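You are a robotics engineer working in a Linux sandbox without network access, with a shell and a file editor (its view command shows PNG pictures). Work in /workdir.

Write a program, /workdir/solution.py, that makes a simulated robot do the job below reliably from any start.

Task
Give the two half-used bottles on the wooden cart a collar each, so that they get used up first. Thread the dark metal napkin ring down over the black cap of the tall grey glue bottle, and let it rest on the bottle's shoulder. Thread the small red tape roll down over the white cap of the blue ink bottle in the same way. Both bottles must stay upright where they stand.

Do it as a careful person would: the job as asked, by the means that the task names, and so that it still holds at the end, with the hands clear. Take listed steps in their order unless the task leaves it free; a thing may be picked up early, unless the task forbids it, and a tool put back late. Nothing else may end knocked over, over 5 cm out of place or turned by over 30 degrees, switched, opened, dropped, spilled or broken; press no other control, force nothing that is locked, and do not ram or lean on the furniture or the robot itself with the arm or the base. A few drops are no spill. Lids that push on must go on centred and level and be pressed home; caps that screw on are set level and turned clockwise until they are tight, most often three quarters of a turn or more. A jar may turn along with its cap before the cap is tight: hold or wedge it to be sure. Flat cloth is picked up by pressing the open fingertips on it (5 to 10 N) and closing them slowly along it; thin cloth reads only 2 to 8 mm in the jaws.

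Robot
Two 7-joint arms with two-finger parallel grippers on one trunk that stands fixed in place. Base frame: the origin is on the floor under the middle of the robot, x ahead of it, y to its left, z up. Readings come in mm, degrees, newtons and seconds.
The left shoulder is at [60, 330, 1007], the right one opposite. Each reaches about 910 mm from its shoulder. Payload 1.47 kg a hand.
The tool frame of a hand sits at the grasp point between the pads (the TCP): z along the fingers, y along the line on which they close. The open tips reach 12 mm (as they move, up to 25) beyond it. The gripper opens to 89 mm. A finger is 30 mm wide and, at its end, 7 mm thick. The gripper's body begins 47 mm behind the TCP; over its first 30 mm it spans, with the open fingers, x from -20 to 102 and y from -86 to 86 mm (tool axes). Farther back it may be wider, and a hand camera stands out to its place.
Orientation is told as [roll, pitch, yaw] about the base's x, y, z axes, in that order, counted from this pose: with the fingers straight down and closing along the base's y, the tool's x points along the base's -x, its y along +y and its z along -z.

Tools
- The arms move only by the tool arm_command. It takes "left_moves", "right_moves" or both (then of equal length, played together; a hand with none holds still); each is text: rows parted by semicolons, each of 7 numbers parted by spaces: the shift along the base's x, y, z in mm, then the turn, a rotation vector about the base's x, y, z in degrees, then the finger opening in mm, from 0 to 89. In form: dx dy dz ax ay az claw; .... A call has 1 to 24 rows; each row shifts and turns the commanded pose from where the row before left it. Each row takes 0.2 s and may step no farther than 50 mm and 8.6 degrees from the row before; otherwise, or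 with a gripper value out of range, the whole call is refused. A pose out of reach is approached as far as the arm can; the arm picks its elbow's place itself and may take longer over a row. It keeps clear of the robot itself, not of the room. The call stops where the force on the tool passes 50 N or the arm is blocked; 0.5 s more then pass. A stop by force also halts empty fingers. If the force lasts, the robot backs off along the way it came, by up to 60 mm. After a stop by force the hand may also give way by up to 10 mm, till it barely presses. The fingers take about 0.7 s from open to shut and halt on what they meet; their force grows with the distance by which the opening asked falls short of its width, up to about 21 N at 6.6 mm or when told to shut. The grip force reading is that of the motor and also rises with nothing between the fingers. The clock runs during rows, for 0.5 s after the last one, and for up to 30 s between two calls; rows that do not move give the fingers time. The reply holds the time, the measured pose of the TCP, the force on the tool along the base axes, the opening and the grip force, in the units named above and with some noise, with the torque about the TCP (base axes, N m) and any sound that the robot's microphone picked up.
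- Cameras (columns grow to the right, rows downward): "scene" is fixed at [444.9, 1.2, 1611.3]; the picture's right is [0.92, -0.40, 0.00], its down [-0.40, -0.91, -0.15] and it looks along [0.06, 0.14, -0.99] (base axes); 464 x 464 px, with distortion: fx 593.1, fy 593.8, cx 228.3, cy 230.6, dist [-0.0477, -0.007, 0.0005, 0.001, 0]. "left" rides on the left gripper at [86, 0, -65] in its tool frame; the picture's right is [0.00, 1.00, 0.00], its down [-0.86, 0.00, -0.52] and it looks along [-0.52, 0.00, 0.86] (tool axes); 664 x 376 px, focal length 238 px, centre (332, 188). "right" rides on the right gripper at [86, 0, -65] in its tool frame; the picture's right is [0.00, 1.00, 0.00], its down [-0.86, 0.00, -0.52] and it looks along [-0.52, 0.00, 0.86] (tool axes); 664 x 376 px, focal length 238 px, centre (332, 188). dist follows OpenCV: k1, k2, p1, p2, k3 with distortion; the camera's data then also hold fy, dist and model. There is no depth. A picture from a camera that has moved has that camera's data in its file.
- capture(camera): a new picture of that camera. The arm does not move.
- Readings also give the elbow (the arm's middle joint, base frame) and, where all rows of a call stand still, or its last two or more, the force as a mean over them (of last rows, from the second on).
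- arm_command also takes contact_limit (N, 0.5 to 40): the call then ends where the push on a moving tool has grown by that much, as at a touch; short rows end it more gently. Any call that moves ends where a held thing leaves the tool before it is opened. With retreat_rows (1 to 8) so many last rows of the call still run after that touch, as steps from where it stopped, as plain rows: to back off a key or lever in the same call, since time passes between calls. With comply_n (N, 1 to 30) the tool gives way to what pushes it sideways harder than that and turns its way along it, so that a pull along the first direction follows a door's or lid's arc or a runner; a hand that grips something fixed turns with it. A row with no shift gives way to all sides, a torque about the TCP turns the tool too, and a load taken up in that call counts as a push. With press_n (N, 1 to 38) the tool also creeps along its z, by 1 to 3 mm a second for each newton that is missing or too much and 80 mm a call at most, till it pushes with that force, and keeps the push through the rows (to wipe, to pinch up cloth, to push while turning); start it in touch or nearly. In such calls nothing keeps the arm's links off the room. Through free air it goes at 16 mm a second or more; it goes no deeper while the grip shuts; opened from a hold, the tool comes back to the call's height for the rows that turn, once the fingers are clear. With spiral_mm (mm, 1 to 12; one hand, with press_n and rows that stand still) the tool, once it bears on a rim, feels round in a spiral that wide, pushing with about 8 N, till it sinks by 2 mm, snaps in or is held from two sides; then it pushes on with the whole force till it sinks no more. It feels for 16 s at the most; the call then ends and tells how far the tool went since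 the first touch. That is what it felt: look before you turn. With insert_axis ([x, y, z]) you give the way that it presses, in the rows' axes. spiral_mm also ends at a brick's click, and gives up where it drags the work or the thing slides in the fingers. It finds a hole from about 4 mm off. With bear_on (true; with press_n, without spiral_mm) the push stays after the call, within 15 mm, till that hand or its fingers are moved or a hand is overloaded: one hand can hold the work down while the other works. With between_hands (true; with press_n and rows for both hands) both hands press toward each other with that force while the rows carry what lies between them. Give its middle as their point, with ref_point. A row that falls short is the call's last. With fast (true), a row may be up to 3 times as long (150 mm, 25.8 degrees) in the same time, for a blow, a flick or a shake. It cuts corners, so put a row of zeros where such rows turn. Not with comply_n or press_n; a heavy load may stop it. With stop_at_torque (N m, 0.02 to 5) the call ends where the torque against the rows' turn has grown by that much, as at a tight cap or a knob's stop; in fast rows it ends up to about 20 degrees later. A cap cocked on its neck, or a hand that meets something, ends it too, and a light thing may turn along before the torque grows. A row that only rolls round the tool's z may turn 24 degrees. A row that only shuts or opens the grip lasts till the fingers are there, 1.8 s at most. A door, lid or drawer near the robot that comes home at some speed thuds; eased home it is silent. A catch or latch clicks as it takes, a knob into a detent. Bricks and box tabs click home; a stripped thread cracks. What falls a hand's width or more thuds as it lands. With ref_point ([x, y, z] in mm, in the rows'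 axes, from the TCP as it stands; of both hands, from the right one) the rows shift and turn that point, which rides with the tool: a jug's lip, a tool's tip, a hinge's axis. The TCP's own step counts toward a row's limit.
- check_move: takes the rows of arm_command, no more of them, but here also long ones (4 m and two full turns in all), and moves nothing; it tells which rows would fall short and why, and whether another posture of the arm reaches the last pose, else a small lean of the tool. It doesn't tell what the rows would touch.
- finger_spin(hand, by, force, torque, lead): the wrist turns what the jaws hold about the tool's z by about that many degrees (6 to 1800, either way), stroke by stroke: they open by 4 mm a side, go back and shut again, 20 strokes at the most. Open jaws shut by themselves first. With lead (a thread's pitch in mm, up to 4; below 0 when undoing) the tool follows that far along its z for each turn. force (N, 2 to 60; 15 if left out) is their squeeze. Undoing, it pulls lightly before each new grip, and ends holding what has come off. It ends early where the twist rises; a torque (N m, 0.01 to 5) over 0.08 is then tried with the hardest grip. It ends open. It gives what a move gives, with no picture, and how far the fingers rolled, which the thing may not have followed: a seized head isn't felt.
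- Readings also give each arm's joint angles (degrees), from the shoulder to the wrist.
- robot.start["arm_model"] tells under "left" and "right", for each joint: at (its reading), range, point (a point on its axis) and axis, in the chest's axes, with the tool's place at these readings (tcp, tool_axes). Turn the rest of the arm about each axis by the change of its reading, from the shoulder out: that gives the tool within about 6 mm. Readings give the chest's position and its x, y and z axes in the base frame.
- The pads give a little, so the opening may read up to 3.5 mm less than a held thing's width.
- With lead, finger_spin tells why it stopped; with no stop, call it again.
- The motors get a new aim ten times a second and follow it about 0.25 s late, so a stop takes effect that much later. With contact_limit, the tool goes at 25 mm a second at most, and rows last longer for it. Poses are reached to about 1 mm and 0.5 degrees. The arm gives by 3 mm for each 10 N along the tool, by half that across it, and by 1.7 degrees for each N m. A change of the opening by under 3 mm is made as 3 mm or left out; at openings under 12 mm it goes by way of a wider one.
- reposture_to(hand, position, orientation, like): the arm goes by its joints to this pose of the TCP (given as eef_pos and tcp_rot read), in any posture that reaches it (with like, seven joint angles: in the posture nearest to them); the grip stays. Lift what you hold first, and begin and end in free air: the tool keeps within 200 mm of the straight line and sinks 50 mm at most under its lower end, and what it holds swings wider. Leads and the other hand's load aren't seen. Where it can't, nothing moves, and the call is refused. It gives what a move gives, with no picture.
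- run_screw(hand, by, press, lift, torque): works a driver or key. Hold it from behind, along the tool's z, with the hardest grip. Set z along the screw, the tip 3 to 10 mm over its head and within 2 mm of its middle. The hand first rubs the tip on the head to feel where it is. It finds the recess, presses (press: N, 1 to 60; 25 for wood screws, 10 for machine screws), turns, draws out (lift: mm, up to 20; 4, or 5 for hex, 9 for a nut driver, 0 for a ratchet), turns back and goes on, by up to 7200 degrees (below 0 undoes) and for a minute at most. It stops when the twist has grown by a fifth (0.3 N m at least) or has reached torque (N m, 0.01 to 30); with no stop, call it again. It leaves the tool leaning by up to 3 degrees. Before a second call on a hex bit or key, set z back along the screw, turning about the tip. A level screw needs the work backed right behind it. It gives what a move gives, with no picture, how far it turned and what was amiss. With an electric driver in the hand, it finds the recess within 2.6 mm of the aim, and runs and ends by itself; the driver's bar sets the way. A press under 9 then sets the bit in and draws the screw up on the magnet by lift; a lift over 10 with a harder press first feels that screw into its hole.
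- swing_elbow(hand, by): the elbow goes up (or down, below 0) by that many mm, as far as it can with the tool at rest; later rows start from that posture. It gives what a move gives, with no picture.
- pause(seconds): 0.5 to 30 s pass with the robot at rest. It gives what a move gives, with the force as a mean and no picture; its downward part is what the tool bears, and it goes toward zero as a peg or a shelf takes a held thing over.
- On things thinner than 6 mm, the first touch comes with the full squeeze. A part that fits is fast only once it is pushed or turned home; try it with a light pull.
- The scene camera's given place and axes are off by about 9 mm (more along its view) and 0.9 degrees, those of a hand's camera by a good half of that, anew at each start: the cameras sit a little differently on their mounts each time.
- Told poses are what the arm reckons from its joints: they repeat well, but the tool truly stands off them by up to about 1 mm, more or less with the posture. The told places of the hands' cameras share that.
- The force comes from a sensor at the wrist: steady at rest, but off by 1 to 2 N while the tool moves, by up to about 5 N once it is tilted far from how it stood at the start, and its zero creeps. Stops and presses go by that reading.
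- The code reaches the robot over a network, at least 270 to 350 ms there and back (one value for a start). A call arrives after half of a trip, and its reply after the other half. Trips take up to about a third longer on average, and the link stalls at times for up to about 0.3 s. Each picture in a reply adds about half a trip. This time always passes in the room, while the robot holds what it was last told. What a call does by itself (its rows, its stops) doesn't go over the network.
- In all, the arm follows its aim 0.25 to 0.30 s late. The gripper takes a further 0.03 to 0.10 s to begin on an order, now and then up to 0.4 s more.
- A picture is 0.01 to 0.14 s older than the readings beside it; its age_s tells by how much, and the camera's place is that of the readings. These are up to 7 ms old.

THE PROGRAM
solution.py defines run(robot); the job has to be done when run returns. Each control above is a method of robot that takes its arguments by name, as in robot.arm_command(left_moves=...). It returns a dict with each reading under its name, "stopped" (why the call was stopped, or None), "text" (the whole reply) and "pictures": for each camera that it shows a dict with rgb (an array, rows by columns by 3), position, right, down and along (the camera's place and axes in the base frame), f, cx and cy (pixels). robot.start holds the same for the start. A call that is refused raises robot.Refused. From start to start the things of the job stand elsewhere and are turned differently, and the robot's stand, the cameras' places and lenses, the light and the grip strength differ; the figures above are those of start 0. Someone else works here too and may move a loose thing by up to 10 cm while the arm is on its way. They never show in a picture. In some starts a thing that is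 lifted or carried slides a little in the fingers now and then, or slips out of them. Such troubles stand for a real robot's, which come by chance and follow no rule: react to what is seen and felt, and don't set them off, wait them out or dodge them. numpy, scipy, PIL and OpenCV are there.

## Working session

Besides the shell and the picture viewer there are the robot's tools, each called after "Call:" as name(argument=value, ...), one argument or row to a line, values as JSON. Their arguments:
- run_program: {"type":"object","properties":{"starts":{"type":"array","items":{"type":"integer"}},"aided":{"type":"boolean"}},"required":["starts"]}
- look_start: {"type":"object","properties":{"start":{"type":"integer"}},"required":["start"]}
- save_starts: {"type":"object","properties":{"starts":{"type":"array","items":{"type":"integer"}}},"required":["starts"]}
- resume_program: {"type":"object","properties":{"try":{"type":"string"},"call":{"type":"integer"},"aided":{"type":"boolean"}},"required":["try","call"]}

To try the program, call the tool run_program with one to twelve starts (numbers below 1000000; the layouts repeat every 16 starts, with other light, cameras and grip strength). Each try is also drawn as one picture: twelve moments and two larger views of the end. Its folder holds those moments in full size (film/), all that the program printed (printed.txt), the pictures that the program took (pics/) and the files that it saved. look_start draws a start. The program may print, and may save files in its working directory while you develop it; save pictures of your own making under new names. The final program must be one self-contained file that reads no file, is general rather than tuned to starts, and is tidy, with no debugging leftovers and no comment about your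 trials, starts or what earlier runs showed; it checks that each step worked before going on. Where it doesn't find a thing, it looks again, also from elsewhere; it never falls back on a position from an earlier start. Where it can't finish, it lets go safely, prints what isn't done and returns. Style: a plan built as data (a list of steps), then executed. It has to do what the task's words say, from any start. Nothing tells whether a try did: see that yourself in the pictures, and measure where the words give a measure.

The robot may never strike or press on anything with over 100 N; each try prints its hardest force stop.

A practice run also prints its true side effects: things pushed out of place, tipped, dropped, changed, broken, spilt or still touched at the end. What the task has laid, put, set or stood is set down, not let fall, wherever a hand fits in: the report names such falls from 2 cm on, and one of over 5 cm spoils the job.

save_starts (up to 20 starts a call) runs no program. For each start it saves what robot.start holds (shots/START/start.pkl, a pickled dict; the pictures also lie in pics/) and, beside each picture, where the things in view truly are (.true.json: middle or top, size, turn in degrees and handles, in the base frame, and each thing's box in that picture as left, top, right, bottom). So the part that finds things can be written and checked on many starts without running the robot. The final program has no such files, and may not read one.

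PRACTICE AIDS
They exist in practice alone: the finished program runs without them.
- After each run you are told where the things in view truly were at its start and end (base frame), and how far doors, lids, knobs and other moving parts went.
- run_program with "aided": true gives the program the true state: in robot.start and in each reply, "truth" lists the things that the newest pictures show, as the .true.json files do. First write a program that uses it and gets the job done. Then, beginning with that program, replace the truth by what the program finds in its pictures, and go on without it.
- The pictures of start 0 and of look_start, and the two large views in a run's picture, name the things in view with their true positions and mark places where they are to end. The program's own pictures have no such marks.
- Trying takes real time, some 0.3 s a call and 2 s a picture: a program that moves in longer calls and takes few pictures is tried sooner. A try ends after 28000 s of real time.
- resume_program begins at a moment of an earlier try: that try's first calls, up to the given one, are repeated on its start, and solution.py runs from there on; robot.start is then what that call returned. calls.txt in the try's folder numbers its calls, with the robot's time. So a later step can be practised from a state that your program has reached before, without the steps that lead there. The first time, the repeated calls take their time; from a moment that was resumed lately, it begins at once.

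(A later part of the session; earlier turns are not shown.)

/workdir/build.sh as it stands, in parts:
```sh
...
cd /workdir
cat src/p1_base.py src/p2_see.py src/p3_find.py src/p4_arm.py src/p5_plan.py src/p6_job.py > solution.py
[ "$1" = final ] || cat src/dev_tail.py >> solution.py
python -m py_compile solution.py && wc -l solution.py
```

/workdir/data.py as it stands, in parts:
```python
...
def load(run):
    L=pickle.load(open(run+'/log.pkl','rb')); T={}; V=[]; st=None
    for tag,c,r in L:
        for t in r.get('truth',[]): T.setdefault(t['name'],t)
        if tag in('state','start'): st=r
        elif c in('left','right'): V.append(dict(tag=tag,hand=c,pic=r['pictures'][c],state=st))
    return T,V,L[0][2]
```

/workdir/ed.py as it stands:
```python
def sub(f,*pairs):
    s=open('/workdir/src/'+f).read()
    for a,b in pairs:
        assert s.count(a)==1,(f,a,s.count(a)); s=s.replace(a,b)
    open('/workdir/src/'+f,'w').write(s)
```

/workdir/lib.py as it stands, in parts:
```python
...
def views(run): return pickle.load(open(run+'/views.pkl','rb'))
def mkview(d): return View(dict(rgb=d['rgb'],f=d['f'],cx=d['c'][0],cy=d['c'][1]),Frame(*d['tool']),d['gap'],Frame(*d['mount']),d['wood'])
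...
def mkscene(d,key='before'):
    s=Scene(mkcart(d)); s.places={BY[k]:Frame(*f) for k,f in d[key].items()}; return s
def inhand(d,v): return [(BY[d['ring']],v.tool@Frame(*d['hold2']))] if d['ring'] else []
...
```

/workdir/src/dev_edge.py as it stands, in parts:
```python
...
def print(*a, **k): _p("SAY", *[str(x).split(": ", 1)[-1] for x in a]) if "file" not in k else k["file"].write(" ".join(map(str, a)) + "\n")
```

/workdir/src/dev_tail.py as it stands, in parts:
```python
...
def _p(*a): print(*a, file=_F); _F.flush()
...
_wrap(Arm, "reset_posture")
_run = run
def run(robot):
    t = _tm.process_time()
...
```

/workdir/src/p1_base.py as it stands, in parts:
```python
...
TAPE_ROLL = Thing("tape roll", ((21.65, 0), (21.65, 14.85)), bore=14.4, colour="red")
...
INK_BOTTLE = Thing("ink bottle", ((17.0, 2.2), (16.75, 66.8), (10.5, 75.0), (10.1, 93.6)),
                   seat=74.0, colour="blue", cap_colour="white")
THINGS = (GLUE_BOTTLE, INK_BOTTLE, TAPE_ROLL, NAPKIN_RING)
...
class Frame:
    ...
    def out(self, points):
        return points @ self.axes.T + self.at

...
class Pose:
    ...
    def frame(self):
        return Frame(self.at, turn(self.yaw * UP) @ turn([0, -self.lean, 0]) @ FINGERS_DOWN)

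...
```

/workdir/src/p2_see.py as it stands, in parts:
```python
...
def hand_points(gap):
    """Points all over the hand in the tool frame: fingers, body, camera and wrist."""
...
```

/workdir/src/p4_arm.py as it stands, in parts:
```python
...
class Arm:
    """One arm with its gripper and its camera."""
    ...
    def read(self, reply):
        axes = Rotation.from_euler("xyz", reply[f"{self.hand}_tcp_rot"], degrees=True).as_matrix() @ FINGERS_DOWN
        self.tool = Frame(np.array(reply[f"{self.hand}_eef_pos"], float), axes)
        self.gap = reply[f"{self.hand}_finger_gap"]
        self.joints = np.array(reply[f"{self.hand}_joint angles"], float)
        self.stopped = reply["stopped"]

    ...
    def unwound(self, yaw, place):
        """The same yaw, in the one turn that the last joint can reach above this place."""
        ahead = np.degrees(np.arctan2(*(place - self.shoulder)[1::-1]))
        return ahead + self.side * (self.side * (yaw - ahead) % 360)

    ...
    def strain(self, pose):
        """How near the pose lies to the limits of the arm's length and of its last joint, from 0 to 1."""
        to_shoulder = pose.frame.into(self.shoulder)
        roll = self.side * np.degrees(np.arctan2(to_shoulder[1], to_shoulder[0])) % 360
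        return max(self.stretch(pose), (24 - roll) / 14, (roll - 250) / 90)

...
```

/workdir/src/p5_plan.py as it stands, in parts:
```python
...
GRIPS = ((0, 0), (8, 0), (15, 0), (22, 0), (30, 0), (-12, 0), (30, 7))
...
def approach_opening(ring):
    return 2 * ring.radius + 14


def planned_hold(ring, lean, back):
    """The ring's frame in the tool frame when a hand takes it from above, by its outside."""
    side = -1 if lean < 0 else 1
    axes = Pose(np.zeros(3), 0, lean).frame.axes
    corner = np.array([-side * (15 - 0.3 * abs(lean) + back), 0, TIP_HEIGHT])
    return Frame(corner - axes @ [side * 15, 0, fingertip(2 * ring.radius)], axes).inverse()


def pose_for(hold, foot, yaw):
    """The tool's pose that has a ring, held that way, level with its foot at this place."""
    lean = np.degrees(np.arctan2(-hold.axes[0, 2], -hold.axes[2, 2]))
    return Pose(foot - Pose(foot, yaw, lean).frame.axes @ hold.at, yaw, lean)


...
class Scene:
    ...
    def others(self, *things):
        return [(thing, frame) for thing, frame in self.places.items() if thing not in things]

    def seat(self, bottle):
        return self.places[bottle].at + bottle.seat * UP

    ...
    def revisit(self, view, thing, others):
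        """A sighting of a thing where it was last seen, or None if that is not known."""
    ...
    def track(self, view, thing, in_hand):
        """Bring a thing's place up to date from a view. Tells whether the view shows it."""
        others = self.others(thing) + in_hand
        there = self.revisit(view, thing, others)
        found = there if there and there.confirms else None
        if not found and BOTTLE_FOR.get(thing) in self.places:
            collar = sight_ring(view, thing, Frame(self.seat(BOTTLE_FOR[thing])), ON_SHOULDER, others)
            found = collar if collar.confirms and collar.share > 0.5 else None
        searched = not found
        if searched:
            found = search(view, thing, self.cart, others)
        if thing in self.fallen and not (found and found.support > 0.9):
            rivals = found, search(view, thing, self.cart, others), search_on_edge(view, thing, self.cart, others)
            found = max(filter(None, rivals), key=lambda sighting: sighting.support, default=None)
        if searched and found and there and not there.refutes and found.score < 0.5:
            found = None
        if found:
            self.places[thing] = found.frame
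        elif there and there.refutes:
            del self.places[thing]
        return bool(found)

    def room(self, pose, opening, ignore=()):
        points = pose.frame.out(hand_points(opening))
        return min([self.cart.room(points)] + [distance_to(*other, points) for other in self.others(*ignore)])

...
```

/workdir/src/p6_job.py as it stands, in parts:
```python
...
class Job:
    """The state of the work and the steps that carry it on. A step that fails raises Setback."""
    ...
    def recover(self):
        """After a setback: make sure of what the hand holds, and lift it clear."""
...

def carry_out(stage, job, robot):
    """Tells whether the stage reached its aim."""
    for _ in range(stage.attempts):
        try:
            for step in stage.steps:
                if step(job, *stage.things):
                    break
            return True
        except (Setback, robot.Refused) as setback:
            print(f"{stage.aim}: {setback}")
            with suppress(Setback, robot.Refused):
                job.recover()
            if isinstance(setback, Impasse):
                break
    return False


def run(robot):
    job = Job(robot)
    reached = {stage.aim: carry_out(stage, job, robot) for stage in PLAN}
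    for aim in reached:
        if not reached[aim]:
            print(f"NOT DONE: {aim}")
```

View /workdir/m.png

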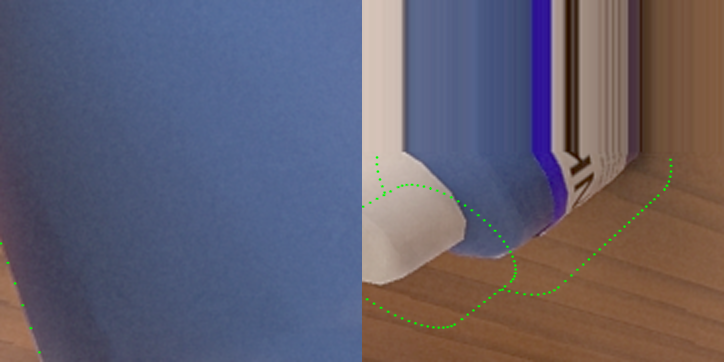

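```bash
cd /workdir && cat > tshare.py <<'E'
from lib import *
rows=[]
for run in sorted(sum([glob.glob('runs/'+p) for p in sys.argv[1:]],[])):
    try: V=views(run)
    except Exception: continue
    for d in V:
        v=mkview(d); sc=mkscene(d)
        for t in THINGS:
            if t.name==d['ring'] or t not in sc.places or t.name not in d['seen']: continue
            s=sc.revisit(v,t,sc.others(t)+inhand(d,v))
            if not s.confirms: continue
            near=np.linalg.norm((v.tool.at-sc.places[t].at)[:2])<25
            rows.append((run[-4:],d['n'],t.name,near,s.share,s.support,np.linalg.norm((s.frame.at-sc.places[t].at)[:2])))
pickle.dump(rows,open('/tmp/rows.pkl','wb'))
for near in (True,False):
  for t in THINGS:
    r=np.array([x[4:] for x in rows if x[2]==t.name and x[3]==near])
    print(near,t.name,len(r),'share pct',np.percentile(r[:,0],[0,5,50]),'move pct',np.percentile(r[:,2],[50,95,100]),'low-share big moves',[(x[0],x[1],round(x[4],2),round(x[6],1)) for x in rows if x[2]==t.name and x[3]==near and x[4]<.55 and x[6]>3.5])
E
python tshare.py '008*' '009*' '011*' '012*' | sed 's/np.float64//g'
```

```text
True glue bottle 76 share pct [0.68 0.68 0.8 ] move pct [1.03 2.11 3.4 ] low-share big moves []
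True ink bottle 56 share pct [0.53 0.6  0.73] move pct [0.78 1.54 2.47] low-share big moves []
True tape roll 100 share pct [0.66 0.8  1.  ] move pct [0.52 1.73 2.15] low-share big moves []
True napkin ring 119 share pct [0.64 0.67 1.  ] move pct [0.45 1.76 2.83] low-share big moves []
False glue bottle 279 share pct [0.3  0.33 0.71] move pct [1.55 4.44 9.64] low-share big moves [('1011', 5, (0.41), (6.4)), ('1011', 23, (0.47), (9.6)), ('1013', 16, (0.43), (4.5)), ('1013', 20, (0.36), (4.1)), ('1013', 22, (0.4), (3.9)), ('1016', 16, (0.34), (4.9)), ('1016', 20, (0.32), (3.9)), ('1031', 5, (0.32), (5.5)), ('1033', 5, (0.39), (3.9)), ('1034', 16, (0.31), (3.6)), ('1035', 16, (0.32), (4.7)), ('1037', 8, (0.33), (3.7)), ('1037', 9, (0.52), (4.2)), ('1037', 18, (0.32), (4.3)), ('1039', 27, (0.43), (4.6))]
False ink bottle 288 share pct [0.31 0.35 1.  ] move pct [ 1.02  3.6  10.14] low-share big moves [('1008', 5, (0.32), (4.0)), ('1014', 9, (0.31), (5.0)), ('1031', 17, (0.37), (4.3)), ('1056', 22, (0.39), (3.8)), ('1051', 11, (0.34), (10.1))]
False tape roll 233 share pct [0.34 0.51 1.  ] move pct [0.79 2.27 4.86] low-share big moves []
False napkin ring 201 share pct [0.31 0.42 0.83] move pct [0.89 2.51 5.17] low-share big moves []
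```

```bash
cd /workdir && python - <<'E'
from ed import sub
sub('p5_plan.py',('''        if found:
            self.places[thing] = found.frame
        elif there and there.refutes:
''','''        if found and found.share > 0.5:
            self.places[thing] = found.frame
        elif not found and there and there.refutes:
'''))
sub('p6_job.py',('''        except (Setback, robot.Refused) as setback:
            print(f"{stage.aim}: {setback}")
            with suppress(Setback, robot.Refused):
                job.recover()
            if isinstance(setback, Impasse):
''','''        except Exception as trouble:
            print(f"{stage.aim}: {type(trouble).__name__}: {trouble}")
            with suppress(Exception):
                job.recover()
            if isinstance(trouble, Impasse):
'''),('def carry_out(stage, job, robot):','def carry_out(stage, job):'),('carry_out(stage, job, robot) for','carry_out(stage, job) for'))
sub('dev_tail.py',('_run = run\n','''_rec = Job.recover
def _recover(j):
    import sys
    e = sys.exc_info()[1]; _p("SAY", type(e).__name__, str(e)[:110])
    if not isinstance(e, Setback): _p(_tb.format_exc())
    try: _rec(j)
    except Exception: _p(_tb.format_exc()); raise
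Job.recover = _recover
_run = run
'''))
E
./build.sh
cat > res.py <<'E'
import sys,glob,re,subprocess
# one line per run: setbacks, catches, hardest forces
for run in sorted(sum([glob.glob('runs/'+p) for p in sys.argv[1:]],[])):
    L=open(run+'/trace.txt').read().split('\n'); o=[]
    for i,l in enumerate(L):
        if l.startswith('SAY'): o.append(re.sub(r'stopped in row \d+ \(\w+ hand\): |; the commanded.*','',l[4:].replace('Setback ',''))[:70])
        elif l.startswith('  creep'): o.append('z%.1f'%float(l.strip('] ').split()[-1])+('' if 'True' in l else 'NOTOUCH'))
        elif l.startswith('  option'):
            w=l.split()
            if float(w[7])<8 or float(w[9])>.85: o.append('[%s y%s l%s r%s s%s]'%(w[1][0],w[3],w[5],w[7],w[9]))
        elif l.startswith(('set_down','Traceback')): o.append(l.strip())
        elif l.startswith(' #') and 'fall short' in l: o.append('short')
    n=sum(l.startswith('reset_p') for l in L)
    print(run[-4:],'; '.join(o),'resets',n-2,L[-2])
E
```

```text
1383 solution.py
```

Call:
run_program(
  starts=[1104,1105,1106,1107,1108,1109,1110,1111,1112,1113,1114,1115],
)

```text
start 1104: the program ran to its end; ended at 106 s after 55 calls; force stops 0; side effects: none; picture: runs/013_start1104/film.png
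truly, at the start (base frame, mm): napkin ring middle [533.0, 117.0, 739.0], turned -58.0 degrees; glue bottle middle [611.0, 37.0, 792.0], turned -18.0 degrees; paper tape roll middle [598.0, 129.0, 737.0], turned -105.0 degrees; ink bottle middle [674.0, 132.0, 777.0], turned -91.0 degrees; small keepsake box lid middle [820.0, 150.0, 945.0], turned -90.0 degrees; small keepsake box middle [820.0, 150.0, 907.0], turned -90.0 degrees; keepsake box lid middle [815.0, 150.0, 836.0], turned -90.0 degrees; card box lid middle [785.0, -145.0, 911.0], turned -90.0 degrees; keepsake box middle [815.0, 150.0, 790.0], turned -90.0 degrees; gift card middle [785.0, -190.0, 930.0], turned -100.0 degrees
truly, at the end (base frame, mm): napkin ring middle [611.0, 37.0, 836.0], turned -58.0 degrees; glue bottle middle [611.0, 37.0, 792.0], turned -18.0 degrees; paper tape roll middle [674.0, 132.0, 812.0], turned -95.0 degrees; ink bottle middle [674.0, 132.0, 777.0], turned -91.0 degrees; flat gift bag middle [574.0, -322.0, 754.0], turned -84.0 degrees; flat gift bag middle [570.0, -322.0, 747.0], turned -95.0 degrees; flat gift bag middle [571.0, -317.0, 740.0], turned -92.0 degrees; flat gift bag middle [572.0, -321.0, 733.0], turned -84.0 degrees; gift card middle [785.0, -190.0, 930.0], turned -100.0 degrees
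truly, parts that move: cart pull out tray slides from 0 (shut) to 260 (open) mm: 0 at the start, 0 to 0 on the way, 0 at the end

start 1105: the program ran to its end; ended at 135 s after 64 calls; force stops 0; side effects: none; picture: runs/013_start1105/film.png
truly, at the start (base frame, mm): napkin ring middle [734.0, -104.0, 739.0], turned 120.0 degrees; glue bottle middle [669.0, 71.0, 792.0], turned -85.0 degrees; paper tape roll middle [703.0, 147.0, 737.0], turned -160.0 degrees; ink bottle middle [651.0, -88.0, 777.0], turned -175.0 degrees
truly, at the end (base frame, mm): napkin ring middle [669.0, 70.0, 836.0], turned 160.0 degrees; glue bottle middle [669.0, 71.0, 792.0], turned -85.0 degrees; paper tape roll middle [651.0, -89.0, 812.0], turned -160.0 degrees; ink bottle middle [651.0, -88.0, 777.0], turned -175.0 degrees; flat gift bag middle [674.0, -372.0, 754.0], turned -84.0 degrees; flat gift bag middle [670.0, -372.0, 747.0], turned -95.0 degrees; flat gift bag middle [671.0, -367.0, 740.0], turned -92.0 degrees; flat gift bag middle [672.0, -371.0, 733.0], turned -84.0 degrees

start 1106: the program ran to its end; ended at 124 s after 60 calls; force stops 0; side effects: none; picture: runs/013_start1106/film.png
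truly, at the start (base frame, mm): napkin ring middle [704.0, 111.0, 739.0], turned 111.0 degrees; glue bottle middle [670.0, -58.0, 792.0], turned -71.0 degrees; paper tape roll middle [556.0, 98.0, 737.0], turned -9.0 degrees; ink bottle middle [568.0, 12.0, 777.0], turned -27.0 degrees
truly, at the end (base frame, mm): napkin ring middle [670.0, -58.0, 836.0], turned 109.0 degrees; glue bottle middle [670.0, -58.0, 792.0], turned -71.0 degrees; paper tape roll middle [568.0, 12.0, 812.0], turned -9.0 degrees; ink bottle middle [568.0, 12.0, 777.0], turned -27.0 degrees; flat gift bag middle [624.0, -322.0, 754.0], turned -84.0 degrees; flat gift bag middle [620.0, -322.0, 747.0], turned -95.0 degrees; flat gift bag middle [621.0, -317.0, 740.0], turned -92.0 degrees; flat gift bag middle [622.0, -321.0, 733.0], turned -84.0 degrees
truly, parts that move: cart pull out tray slides from 0 (shut) to 260 (open) mm: 0 at the start, 0 to 0 on the way, 0 at the end

start 1107: the program ran to its end; ended at 179 s after 86 calls; force stops 0; side effects: none; picture: runs/013_start1107/film.png
truly, at the start (base frame, mm): napkin ring middle [664.0, -109.0, 739.0], turned 9.0 degrees; glue bottle middle [723.0, 48.0, 792.0], turned -49.0 degrees; paper tape roll middle [717.0, 186.0, 737.0], turned -168.0 degrees; ink bottle middle [723.0, -163.0, 777.0], turned -98.0 degrees; flat gift bag middle [674.0, -372.0, 754.0], turned -84.0 degrees; flat gift bag middle [670.0, -372.0, 747.0], turned -95.0 degrees; flat gift bag middle [671.0, -367.0, 740.0], turned -92.0 degrees
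truly, at the end (base frame, mm): napkin ring middle [723.0, 48.0, 836.0], turned 52.0 degrees; glue bottle middle [723.0, 48.0, 792.0], turned -49.0 degrees; paper tape roll middle [723.0, -163.0, 812.0], turned -178.0 degrees; ink bottle middle [723.0, -163.0, 777.0], turned -98.0 degrees; flat gift bag middle [674.0, -372.0, 754.0], turned -84.0 degrees; flat gift bag middle [670.0, -372.0, 747.0], turned -95.0 degrees; flat gift bag middle [671.0, -367.0, 740.0], turned -92.0 degrees; flat gift bag middle [672.0, -371.0, 733.0], turned -84.0 degrees
truly, parts that move: cart pull out tray slides from 0 (shut) to 260 (open) mm: 0 at the start, 0 to 0 on the way, 0 at the end
thread the napkin ring onto the glue bottle: Setback: stopped in row 5 (left hand): the held thing left the tool; the commanded pose is now the measured one
the napkin ring has slipped out of the fingers
thread the napkin ring onto the glue bottle: Setback: the napkin ring is not in sight

start 1108: the program ran to its end; ended at 121 s after 63 calls; force stops 0; side effects: none; picture: runs/013_start1108/film.png
truly, at the start (base frame, mm): napkin ring middle [594.0, 86.0, 739.0], turned 28.0 degrees; glue bottle middle [532.0, 161.0, 792.0], turned 107.0 degrees; paper tape roll middle [516.0, -30.0, 737.0], turned -4.0 degrees; ink bottle middle [670.0, -130.0, 777.0], turned -130.0 degrees; flat gift bag middle [574.0, -372.0, 754.0], turned -84.0 degrees; flat gift bag middle [570.0, -372.0, 747.0], turned -95.0 degrees; flat gift bag middle [571.0, -367.0, 740.0], turned -92.0 degrees; flat gift bag middle [572.0, -371.0, 733.0], turned -84.0 degrees; card box lid middle [785.0, -195.0, 911.0], turned -90.0 degrees; gift card middle [785.0, -240.0, 930.0], turned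 -100.0 degrees; small keepsake box lid middle [820.0, 100.0, 945.0], turned -90.0 degrees; envelope middle [602.0, -283.0, 661.0], turned -178.0 degrees; small keepsake box middle [820.0, 100.0, 907.0], turned -90.0 degrees; magazine middle [601.0, -277.0, 653.0], turned -177.0 degrees; keepsake box lid middle [815.0, 100.0, 836.0], turned -90.0 degrees; card box middle [785.0, -195.0, 828.0], turned -90.0 degrees
truly, at the end (base frame, mm): napkin ring middle [533.0, 161.0, 836.0], turned 34.0 degrees; glue bottle middle [532.0, 161.0, 792.0], turned 107.0 degrees; paper tape roll middle [671.0, -130.0, 812.0], turned -3.0 degrees; ink bottle middle [670.0, -130.0, 777.0], turned -130.0 degrees; flat gift bag middle [574.0, -372.0, 754.0], turned -84.0 degrees; flat gift bag middle [570.0, -372.0, 747.0], turned -95.0 degrees; flat gift bag middle [571.0, -367.0, 740.0], turned -92.0 degrees; flat gift bag middle [572.0, -371.0, 733.0], turned -84.0 degrees; gift card middle [785.0, -240.0, 930.0], turned -100.0 degrees; card box lid middle [785.0, -195.0, 911.0], turned -90.0 degrees
truly, parts that move: cart pull out tray slides from 0 (shut) to 260 (open) mm: 0 at the start, 0 to 0 on the way, 0 at the end

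start 1109: the program ran to its end; ended at 163 s after 77 calls; force stops 0; side effects: none; picture: runs/013_start1109/film.png
truly, at the start (base frame, mm): napkin ring middle [746.0, -139.0, 739.0], turned -118.0 degrees; glue bottle middle [701.0, 70.0, 792.0], turned 75.0 degrees; paper tape roll middle [708.0, -38.0, 737.0], turned -3.0 degrees; ink bottle middle [561.0, 124.0, 777.0], turned 54.0 degrees; flat gift bag middle [624.0, -422.0, 754.0], turned -84.0 degrees; flat gift bag middle [620.0, -422.0, 747.0], turned -95.0 degrees; flat gift bag middle [621.0, -417.0, 740.0], turned -92.0 degrees; flat gift bag middle [622.0, -421.0, 733.0], turned -84.0 degrees
truly, at the end (base frame, mm): napkin ring middle [700.0, 69.0, 836.0], turned -98.0 degrees; glue bottle middle [701.0, 70.0, 792.0], turned 75.0 degrees; paper tape roll middle [561.0, 123.0, 812.0], turned -12.0 degrees; ink bottle middle [561.0, 124.0, 777.0], turned 54.0 degrees; flat gift bag middle [624.0, -422.0, 754.0], turned -84.0 degrees; flat gift bag middle [620.0, -422.0, 747.0], turned -95.0 degrees; flat gift bag middle [621.0, -417.0, 740.0], turned -92.0 degrees; flat gift bag middle [622.0, -421.0, 733.0], turned -84.0 degrees
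thread the napkin ring onto the glue bottle: Setback: the napkin ring is not in sight

start 1110: the program ran to its end; ended at 81 s after 36 calls; force stops 0; side effects: ring was dropped, not set down; picture: runs/013_start1110/film.png
truly, at the start (base frame, mm): napkin ring middle [680.0, 42.0, 739.0], turned -146.0 degrees; glue bottle middle [607.0, -4.0, 792.0], turned 103.0 degrees; paper tape roll middle [621.0, 234.0, 737.0], turned -59.0 degrees; ink bottle middle [743.0, -35.0, 777.0], turned 29.0 degrees; flat gift bag middle [624.0, -322.0, 754.0], turned -84.0 degrees; card box lid middle [835.0, -145.0, 911.0], turned -90.0 degrees; gift card middle [835.0, -190.0, 930.0], turned -100.0 degrees; flat gift bag middle [620.0, -322.0, 747.0], turned -95.0 degrees; flat gift bag middle [621.0, -317.0, 740.0], turned -92.0 degrees; flat gift bag middle [622.0, -321.0, 733.0], turned -84.0 degrees
truly, at the end (base frame, mm): napkin ring middle [734.0, 254.0, 739.0], turned -18.0 degrees; glue bottle middle [607.0, -4.0, 792.0], turned 103.0 degrees; paper tape roll middle [621.0, 234.0, 737.0], turned -59.0 degrees; ink bottle middle [743.0, -35.0, 777.0], turned 29.0 degrees; flat gift bag middle [624.0, -322.0, 754.0], turned -84.0 degrees; flat gift bag middle [620.0, -322.0, 747.0], turned -95.0 degrees; flat gift bag middle [621.0, -317.0, 740.0], turned -92.0 degrees; flat gift bag middle [622.0, -321.0, 733.0], turned -84.0 degrees
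truly, parts that move: cart pull out tray slides from 0 (shut) to 260 (open) mm: 0 at the start, 0 to 0 on the way, 0 at the end
thread the napkin ring onto the glue bottle: Setback: the napkin ring is not in sight
thread the napkin ring onto the glue bottle: Setback: stopped in row 8 (left hand): the held thing left the tool; the commanded pose is now the measured one
the napkin ring has slipped out of the fingers
thread the napkin ring onto the glue bottle: Impasse: no hand can take the napkin ring to the glue bottle
thread the tape roll onto the ink bottle: Impasse: no hand can take the tape roll to the ink bottle
thread the napkin ring onto the glue bottle: Impasse: no hand can take the napkin ring to the glue bottle
thread the tape roll onto the ink bottle: Impasse: no hand can take the tape roll to the ink bottle
NOT DONE: thread the napkin ring onto the glue bottle
NOT DONE: thread the tape roll onto the ink bottle

start 1111: the program ran to its end; ended at 127 s after 63 calls; force stops 0; side effects: none; picture: runs/013_start1111/film.png
truly, at the start (base frame, mm): napkin ring middle [555.0, -94.0, 739.0], turned -106.0 degrees; glue bottle middle [658.0, 84.0, 792.0], turned 106.0 degrees; paper tape roll middle [554.0, 120.0, 737.0], turned -84.0 degrees; ink bottle middle [730.0, -64.0, 777.0], turned -67.0 degrees; flat gift bag middle [624.0, -322.0, 754.0], turned -84.0 degrees; flat gift bag middle [620.0, -322.0, 747.0], turned -95.0 degrees; flat gift bag middle [621.0, -317.0, 740.0], turned -92.0 degrees; flat gift bag middle [622.0, -321.0, 733.0], turned -84.0 degrees; gift card middle [835.0, -190.0, 930.0], turned -100.0 degrees; envelope middle [652.0, -233.0, 661.0], turned -178.0 degrees; card box lid middle [835.0,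 -145.0, 911.0], turned -90.0 degrees; magazine middle [651.0, -227.0, 653.0], turned -177.0 degrees; booklet middle [657.0, -232.0, 647.0], turned -178.0 degrees; card box middle [835.0, -145.0, 828.0], turned -90.0 degrees
truly, at the end (base frame, mm): napkin ring middle [658.0, 84.0, 836.0], turned -107.0 degrees; glue bottle middle [658.0, 84.0, 792.0], turned 106.0 degrees; paper tape roll middle [730.0, -64.0, 812.0], turned -84.0 degrees; ink bottle middle [730.0, -64.0, 777.0], turned -67.0 degrees; flat gift bag middle [624.0, -322.0, 754.0], turned -84.0 degrees; flat gift bag middle [620.0, -322.0, 747.0], turned -95.0 degrees; flat gift bag middle [621.0, -317.0, 740.0], turned -92.0 degrees; flat gift bag middle [622.0, -321.0, 733.0], turned -84.0 degrees
truly, parts that move: cart pull out tray slides from 0 (shut) to 260 (open) mm: 0 at the start, 0 to 0 on the way, 0 at the end

start 1112: the program ran to its end; ended at 156 s after 74 calls; force stops 0; side effects: none; picture: runs/013_start1112/film.png
truly, at the start (base frame, mm): napkin ring middle [654.0, -142.0, 739.0], turned -21.0 degrees; glue bottle middle [547.0, 41.0, 792.0], turned -178.0 degrees; paper tape roll middle [612.0, 42.0, 737.0], turned 143.0 degrees; ink bottle middle [694.0, 189.0, 777.0], turned 21.0 degrees; flat gift bag middle [624.0, -372.0, 754.0], turned -84.0 degrees; card box lid middle [835.0, -195.0, 911.0], turned -90.0 degrees; gift card middle [835.0, -240.0, 930.0], turned -100.0 degrees; flat gift bag middle [620.0, -372.0, 747.0], turned -95.0 degrees; flat gift bag middle [621.0, -367.0, 740.0], turned -92.0 degrees; flat gift bag middle [622.0, -371.0, 733.0], turned -84.0 degrees
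truly, at the end (base frame, mm): napkin ring middle [548.0, 41.0, 836.0], turned -22.0 degrees; glue bottle middle [547.0, 41.0, 792.0], turned -178.0 degrees; paper tape roll middle [694.0, 189.0, 812.0], turned -36.0 degrees; ink bottle middle [694.0, 189.0, 777.0], turned 21.0 degrees; flat gift bag middle [624.0, -372.0, 754.0], turned -84.0 degrees; flat gift bag middle [620.0, -372.0, 747.0], turned -95.0 degrees; flat gift bag middle [621.0, -367.0, 740.0], turned -92.0 degrees; flat gift bag middle [622.0, -371.0, 733.0], turned -84.0 degrees
truly, parts that move: cart pull out tray slides from 0 (shut) to 260 (open) mm: 0 at the start, 0 to 0 on the way, 0 at the end

start 1113: the program ran to its end; ended at 185 s after 95 calls; force stops 0; side effects: ring tipped; picture: runs/013_start1113/film.png
truly, at the start (base frame, mm): napkin ring middle [742.0, 38.0, 739.0], turned -15.0 degrees; glue bottle middle [755.0, 163.0, 792.0], turned 145.0 degrees; paper tape roll middle [610.0, 180.0, 737.0], turned 170.0 degrees; ink bottle middle [776.0, -177.0, 777.0], turned 179.0 degrees
truly, at the end (base frame, mm): napkin ring middle [755.0, 163.0, 836.0], turned 159.0 degrees; glue bottle middle [755.0, 163.0, 792.0], turned 145.0 degrees; paper tape roll middle [776.0, -177.0, 812.0], turned 157.0 degrees; ink bottle middle [776.0, -177.0, 777.0], turned 179.0 degrees; flat gift bag middle [674.0, -372.0, 754.0], turned -84.0 degrees; flat gift bag middle [670.0, -372.0, 747.0], turned -95.0 degrees; flat gift bag middle [671.0, -367.0, 740.0], turned -92.0 degrees; flat gift bag middle [672.0, -371.0, 733.0], turned -84.0 degrees
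truly, parts that move: cart pull out tray slides from 0 (shut) to 260 (open) mm: 0 at the start, 0 to 0 on the way, 0 at the end
thread the napkin ring onto the glue bottle: Setback: things no longer stand as they did
thread the napkin ring onto the glue bottle: Setback: stopped in row 6 (left hand): the held thing left the tool; the commanded pose is now the measured one
the napkin ring has slipped out of the fingers
thread the tape roll onto the ink bottle: Setback: things no longer stand as they did

start 1114: the program ran to its end; ended at 101 s after 52 calls; force stops 0; side effects: none; picture: runs/013_start1114/film.png
truly, at the start (base frame, mm): napkin ring middle [624.0, 14.0, 739.0], turned 9.0 degrees; glue bottle middle [520.0, 129.0, 792.0], turned 114.0 degrees; paper tape roll middle [590.0, 234.0, 737.0], turned 112.0 degrees; ink bottle middle [505.0, 15.0, 777.0], turned 130.0 degrees; card box lid middle [785.0, -145.0, 911.0], turned -90.0 degrees; gift card middle [785.0, -190.0, 930.0], turned -100.0 degrees
truly, at the end (base frame, mm): napkin ring middle [520.0, 129.0, 836.0], turned 9.0 degrees; glue bottle middle [520.0, 129.0, 792.0], turned 114.0 degrees; paper tape roll middle [505.0, 15.0, 812.0], turned 112.0 degrees; ink bottle middle [505.0, 15.0, 777.0], turned 130.0 degrees; flat gift bag middle [574.0, -322.0, 754.0], turned -84.0 degrees; flat gift bag middle [570.0, -321.0, 747.0], turned -95.0 degrees; flat gift bag middle [572.0, -317.0, 740.0], turned -92.0 degrees; flat gift bag middle [572.0, -321.0, 733.0], turned -84.0 degrees; gift card middle [785.0, -190.0, 930.0], turned -100.0 degrees
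truly, parts that move: cart pull out tray slides from 0 (shut) to 260 (open) mm: 0 at the start, 0 to 0 on the way, 0 at the end

start 1115: the program ran to its end; ended at 124 s after 60 calls; force stops 0; side effects: none; picture: runs/013_start1115/film.png
truly, at the start (base frame, mm): napkin ring middle [729.0, -58.0, 739.0], turned 87.0 degrees; glue bottle middle [650.0, 142.0, 792.0], turned 9.0 degrees; paper tape roll middle [561.0, 6.0, 737.0], turned -33.0 degrees; ink bottle middle [625.0, -4.0, 777.0], turned 169.0 degrees; small keepsake box lid middle [870.0, 100.0, 945.0], turned -90.0 degrees; small keepsake box middle [870.0, 100.0, 907.0], turned -90.0 degrees; flat gift bag middle [624.0, -372.0, 754.0], turned -84.0 degrees; flat gift bag middle [620.0, -372.0, 747.0], turned -95.0 degrees; keepsake box lid middle [865.0, 100.0, 836.0], turned -90.0 degrees; flat gift bag middle [621.0, -367.0, 740.0], turned -92.0 degrees; flat gift bag middle [622.0, -371.0, 733.0], turned -84.0 degrees; card box lid middle [835.0, -195.0, 911.0], turned -90.0 degrees; gift card middle [835.0, -240.0, 930.0], turned -100.0 degrees; envelope middle [652.0, -283.0, 661.0], turned -178.0 degrees; magazine middle [651.0, -277.0, 653.0], turned -177.0 degrees; keepsake box middle [865.0, 100.0, 790.0], turned -90.0 degrees
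truly, at the end (base frame, mm): napkin ring middle [650.0, 141.0, 836.0], turned 91.0 degrees; glue bottle middle [650.0, 142.0, 792.0], turned 9.0 degrees; paper tape roll middle [625.0, -5.0, 812.0], turned -31.0 degrees; ink bottle middle [625.0, -4.0, 777.0], turned 169.0 degrees; flat gift bag middle [624.0, -372.0, 754.0], turned -84.0 degrees; flat gift bag middle [620.0, -372.0, 747.0], turned -95.0 degrees; flat gift bag middle [621.0, -367.0, 740.0], turned -92.0 degrees; flat gift bag middle [622.0, -371.0, 733.0], turned -84.0 degrees
truly, parts that move: cart pull out tray slides from 0 (shut) to 260 (open) mm: 0 at the start, 0 to 0 on the way, 0 at the end
thread the napkin ring onto the glue bottle: Setback: the napkin ring is not in sight
```

```bash
cd /workdir && python res.py '013*'
```

```text
1104 z828.3; z804.7 resets 0 cpu 7
1105 [r y-40 l15 r7 s0.4]; z826.9; z804.1 resets 0 cpu 9
1106 z828.2; z805.1 resets 0 cpu 10
1107 the held thing left the tool; the napkin ring is not in sight; z828.0; [l y-20 l30 r50 s0.9]; z802.8 resets 0 cpu 15
1108 z827.5; z804.1 resets 0 cpu 10
1109 [r y0 l30 r5 s0.1]; the napkin ring is not in sight; z827.0; z803.7 resets 0 cpu 12
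1110 the napkin ring is not in sight; the held thing left the tool; Impasse no hand can take the napkin ring to the glue bottle; Impasse no hand can take the tape roll to the ink bottle; Impasse no hand can take the napkin ring to the glue bottle; Impasse no hand can take the tape roll to the ink bottle resets 0 cpu 13
1111 z827.1; z804.1 resets 0 cpu 9
1112 z853.8; z854.0; z826.7; z804.5 resets 0 cpu 9
1113 things no longer stand as they did; the held thing left the tool; z827.2; things no longer stand as they did; z804.1 resets 0 cpu 14
1114 z827.7; z804.2 resets 0 cpu 7
1115 the napkin ring is not in sight; [l y20 l-0 r6 s0.5]; z827.4; z803.7 resets 0 cpu 10
```

```bash
cd /workdir && for s in 1107 1110 1113; do echo == $s; f=runs/013_start$s/trace.txt; k=$(grep -n "left the tool" $f | head -1 | cut -d: -f1); sed -n "$((k-4)),$((k+10))p" $f | grep -v -E "^(recover|SAY|look_around)" | sed -E 's/ +/ /g; s/ M \[.*//; s/tape[^]]*\]//' | cut -c1-175; done; grep -B6 "SAY Setback things" runs/013_start1113/trace.txt | tail -7 | sed -E 's/ +/ /g; s/ M \[.*//' | cut -c1-175
```

```text
== 1107
 #16 l 35.5 [660.8, -109.5, 757.7] [0.0, -22.1, -10.1] gap 50.0 F [0.3, 0.3, 0.2]
 look 6 glue?[720.16 45.59 730.04] ink ?[ 720.74 -162.6 729.64]  napk[ 662.9 -109.37 728.74]
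 #18 l 38.4 [660.8, -109.4, 757.7] [0.0, -22.1, -10.1] gap 35.9 F [0.2, 0.5, 0.2]
 look 7 glue?[720.16 45.59 730.04] ink ?[ 720.74 -162.6 729.64]  hold [ 8.9 -0.05 27.61] lean 22.4 sup 0.90 foot [ 662.9 -109.83 728.77]
 #20 l 41.1 [660.8, -109.2, 840.2] [-0.1, -22.2, -10.2] gap 28.1 F [0.2, 0.7, 0.1]
 #21 l 42.8 [660.8, -109.2, 840.1] [-0.1, -22.2, -10.2] gap 28.1 F [0.0, 0.4, 0.0]
 #22 l 44.7 [660.5, -109.5, 899.3] [-0.1, -22.1, -10.2] gap 27.8 F [0.0, 0.2, 0.3]
 look 8 glue[719.75 45.02 729.88] ink [ 720.48 -162.93 729.22]  napk[ 662.37 -112.33 730.12]
pick_up napkin ring 
 option left yaw -10 lean 22 room 30 strain 0.3
 #25 l 48.1 [660.6, -109.4, 899.4] [-0.1, -22.2, -10.2] gap 49.6 F [0.0, 0.4, 0.1]
 #26 l 50.2 [659.8, -111.6, 899.3] [-0.1, -22.2, -10.2] gap 49.6 F [0.4, 0.3, -0.2]
== 1110
 #24 l 52.9 [722.9, 81.6, 758.5] [0.2, -22.2, 0.1] gap 49.9 F [0.2, 0.0, 0.5]
 look 9 glue?[607.33 -3.91 730.03] ink [742.8 -34.94 729.88]  napk[726.14 81.85 729.8 ]
 #26 l 55.9 [722.8, 81.6, 758.5] [0.1, -22.2, 0.1] gap 35.6 F [0.2, -0.1, 0.4]
 look 10 glue?[607.33 -3.91 730.03] ink [742.8 -34.94 729.88]  hold [ 7.89 -0.05 27.91] lean 22.5 sup 0.80 foot [726.04 81.6 729.68]
 #28 l 59.0 [723.1, 81.3, 899.0] [-0.1, -22.2, 0.1] gap 27.6 F [0.5, 0.2, 0.5]
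 #29 l 60.7 [723.1, 81.2, 899.1] [-0.1, -22.2, 0.1] gap 27.6 F [0.5, 0.2, 0.5]
 #30 l 62.0 [723.0, 81.2, 900.1] [-0.1, -22.2, 0.1] gap 27.6 F [0.5, 0.0, 0.4]
 look 11 glue?[607.33 -3.91 730.03] ink [742.55 -34.67 730.38]  napk[734.27 253.56 729.86]
 #32 l 65.7 [723.0, 81.2, 900.0] [-0.1, -22.2, 0.1] gap 27.6 F [0.5, 0.0, 0.4]
== 1113
 look 9 glue?[753.49 162.16 729.96] ink ?[ 776.4 -175.76 730.81]  hold [ 8.16 -0.04 27.5 ] lean 22.3 sup 0.84 foot [688.65 101.94 730.05]
 #27 l 55.7 [685.8, 102.1, 900.3] [0.0, -22.1, 10.0] gap 34.4 F [0.4, -0.3, 0.1]
 look 10 glue[753.68 161.96 730.33] ink [ 776.4 -175.76 730.81]  hold [ 7.97 -0.13 27.76] lean 22.5 sup 0.85 foot [688.83 102.51 871.58]
 option left yaw 10 lean 22 room 25 strain 0.0
 #30 l 58.9 [724.8, 137.4, 906.6] [0.1, -21.9, 10.0] gap 28.1 F [0.2, 0.0, 0.1]
 #31 l 60.6 [724.7, 137.9, 906.6] [0.1, -22.0, 10.0] gap 28.1 F [0.3, 0.0, 0.2]
 #32 l 61.9 [724.7, 137.8, 906.8] [-0.1, -22.5, 10.1] gap 28.1 F [0.2, 0.1, 0.3]
 look 11 glue[754.49 162.26 730.19] ink ?[ 776.4 -175.76 730.81]  napk[687.42 105.13 730.61]
pick_up napkin ring 
 option left yaw 10 lean 22 room 32 strain 0.0
 #35 l 65.5 [724.6, 137.9, 906.6] [-0.1, -22.5, 10.1] gap 49.9 F [0.2, 0.0, 0.3]
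 #36 l 68.0 [684.7, 104.7, 900.1] [0.1, -22.0, 10.1] gap 49.9 F [0.4, 0.1, 0.0]
 look 27 glue[752.57 163.16 730.89] ink ?[ 774.37 -175.65 730.13] napk?[755.08 162.75 826.59] hold [10.16 0.04 26.61] lean 18.0 sup 0.88 foot [608.34 179.7 871.92]
 option right yaw -10 lean 18 room 21 strain 0.2
 #76 r 151.8 [776.3, -176.9, 880.0] [0.1, -18.1, -9.9] gap 40.4 F [0.6, 0.2, -0.1]
 look 28 glue?[752.57 163.16 730.89] ink [ 776.1 -177.11 729.86] napk?[755.08 162.75 826.59] hold [10.23 0.02 26.78] lean 15.3 sup 0.91 foot [ 774.93 -176.59 851.36]
 #78 r 154.7 [780.0, -178.4, 860.1] [0.1, -15.3, -10.2] gap 40.4 F [0.4, 0.2, 0.3]
 look 29 glue?[752.57 163.16 730.89] ink [ 776.07 -176.95 730.09] napk?[755.08 162.75 826.59] hold [ 9.94 0.04 27.42] lean 11.5 sup 0.91 foot [ 777.7 -177.9 831.03]
SAY Setback things no longer stand as they did
```

```bash
cd /workdir && cat > t1110.py <<'E'
from lib import *
class R: pass
r=R(); r.start=pickle.load(open('shots/6/start.pkl','rb')); arms=[Arm(r,'left'),Arm(r,'right')]
for run in ('013_start1110','008_start1014'):
    V=views('runs/'+run); d=V[-1]; sc=mkscene(d,'after'); c=sc.cart
    print(run,[(int(y),b) for y,b,p in zip(c.YS,c.back,np.r_[0,c.back]) if b!=p])
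    b=INK_BOTTLE; print(sc.seat(b))
    for arm in arms:
      for lean,back in GRIPS:
        h=planned_hold(TAPE_ROLL,lean,back); best=[]
        for yaw in range(0,360,10):
            p=pose_for(h,sc.seat(b),arm.unwound(yaw,sc.seat(b))); pts=p.frame.out(hand_points(approach_opening(TAPE_ROLL)))
            if arm.strain(p)<1: best.append((round(sc.room(p,approach_opening(TAPE_ROLL),(TAPE_ROLL,b)),1),round(p.yaw),round(c.room(pts),1)))
        if max(best)[0]>-9: print(' ',arm.hand,lean,back,sorted(best)[::-1][:2])
E
python t1110.py | sed 's/np.float..//g'
```

```text
013_start1110 [(-345, (781.5)), (-72, (757.5)), (144, (754.5))]
[742.55 -34.67 804.38]Traceback (most recent call last):
  File "/workdir/t1110.py", line 14, in <module>
    if max(best)[0]>-9: print(' ',arm.hand,lean,back,sorted(best)[::-1][:2])
       ~~~^^^^^^
ValueError: max() iterable argument is empty
```

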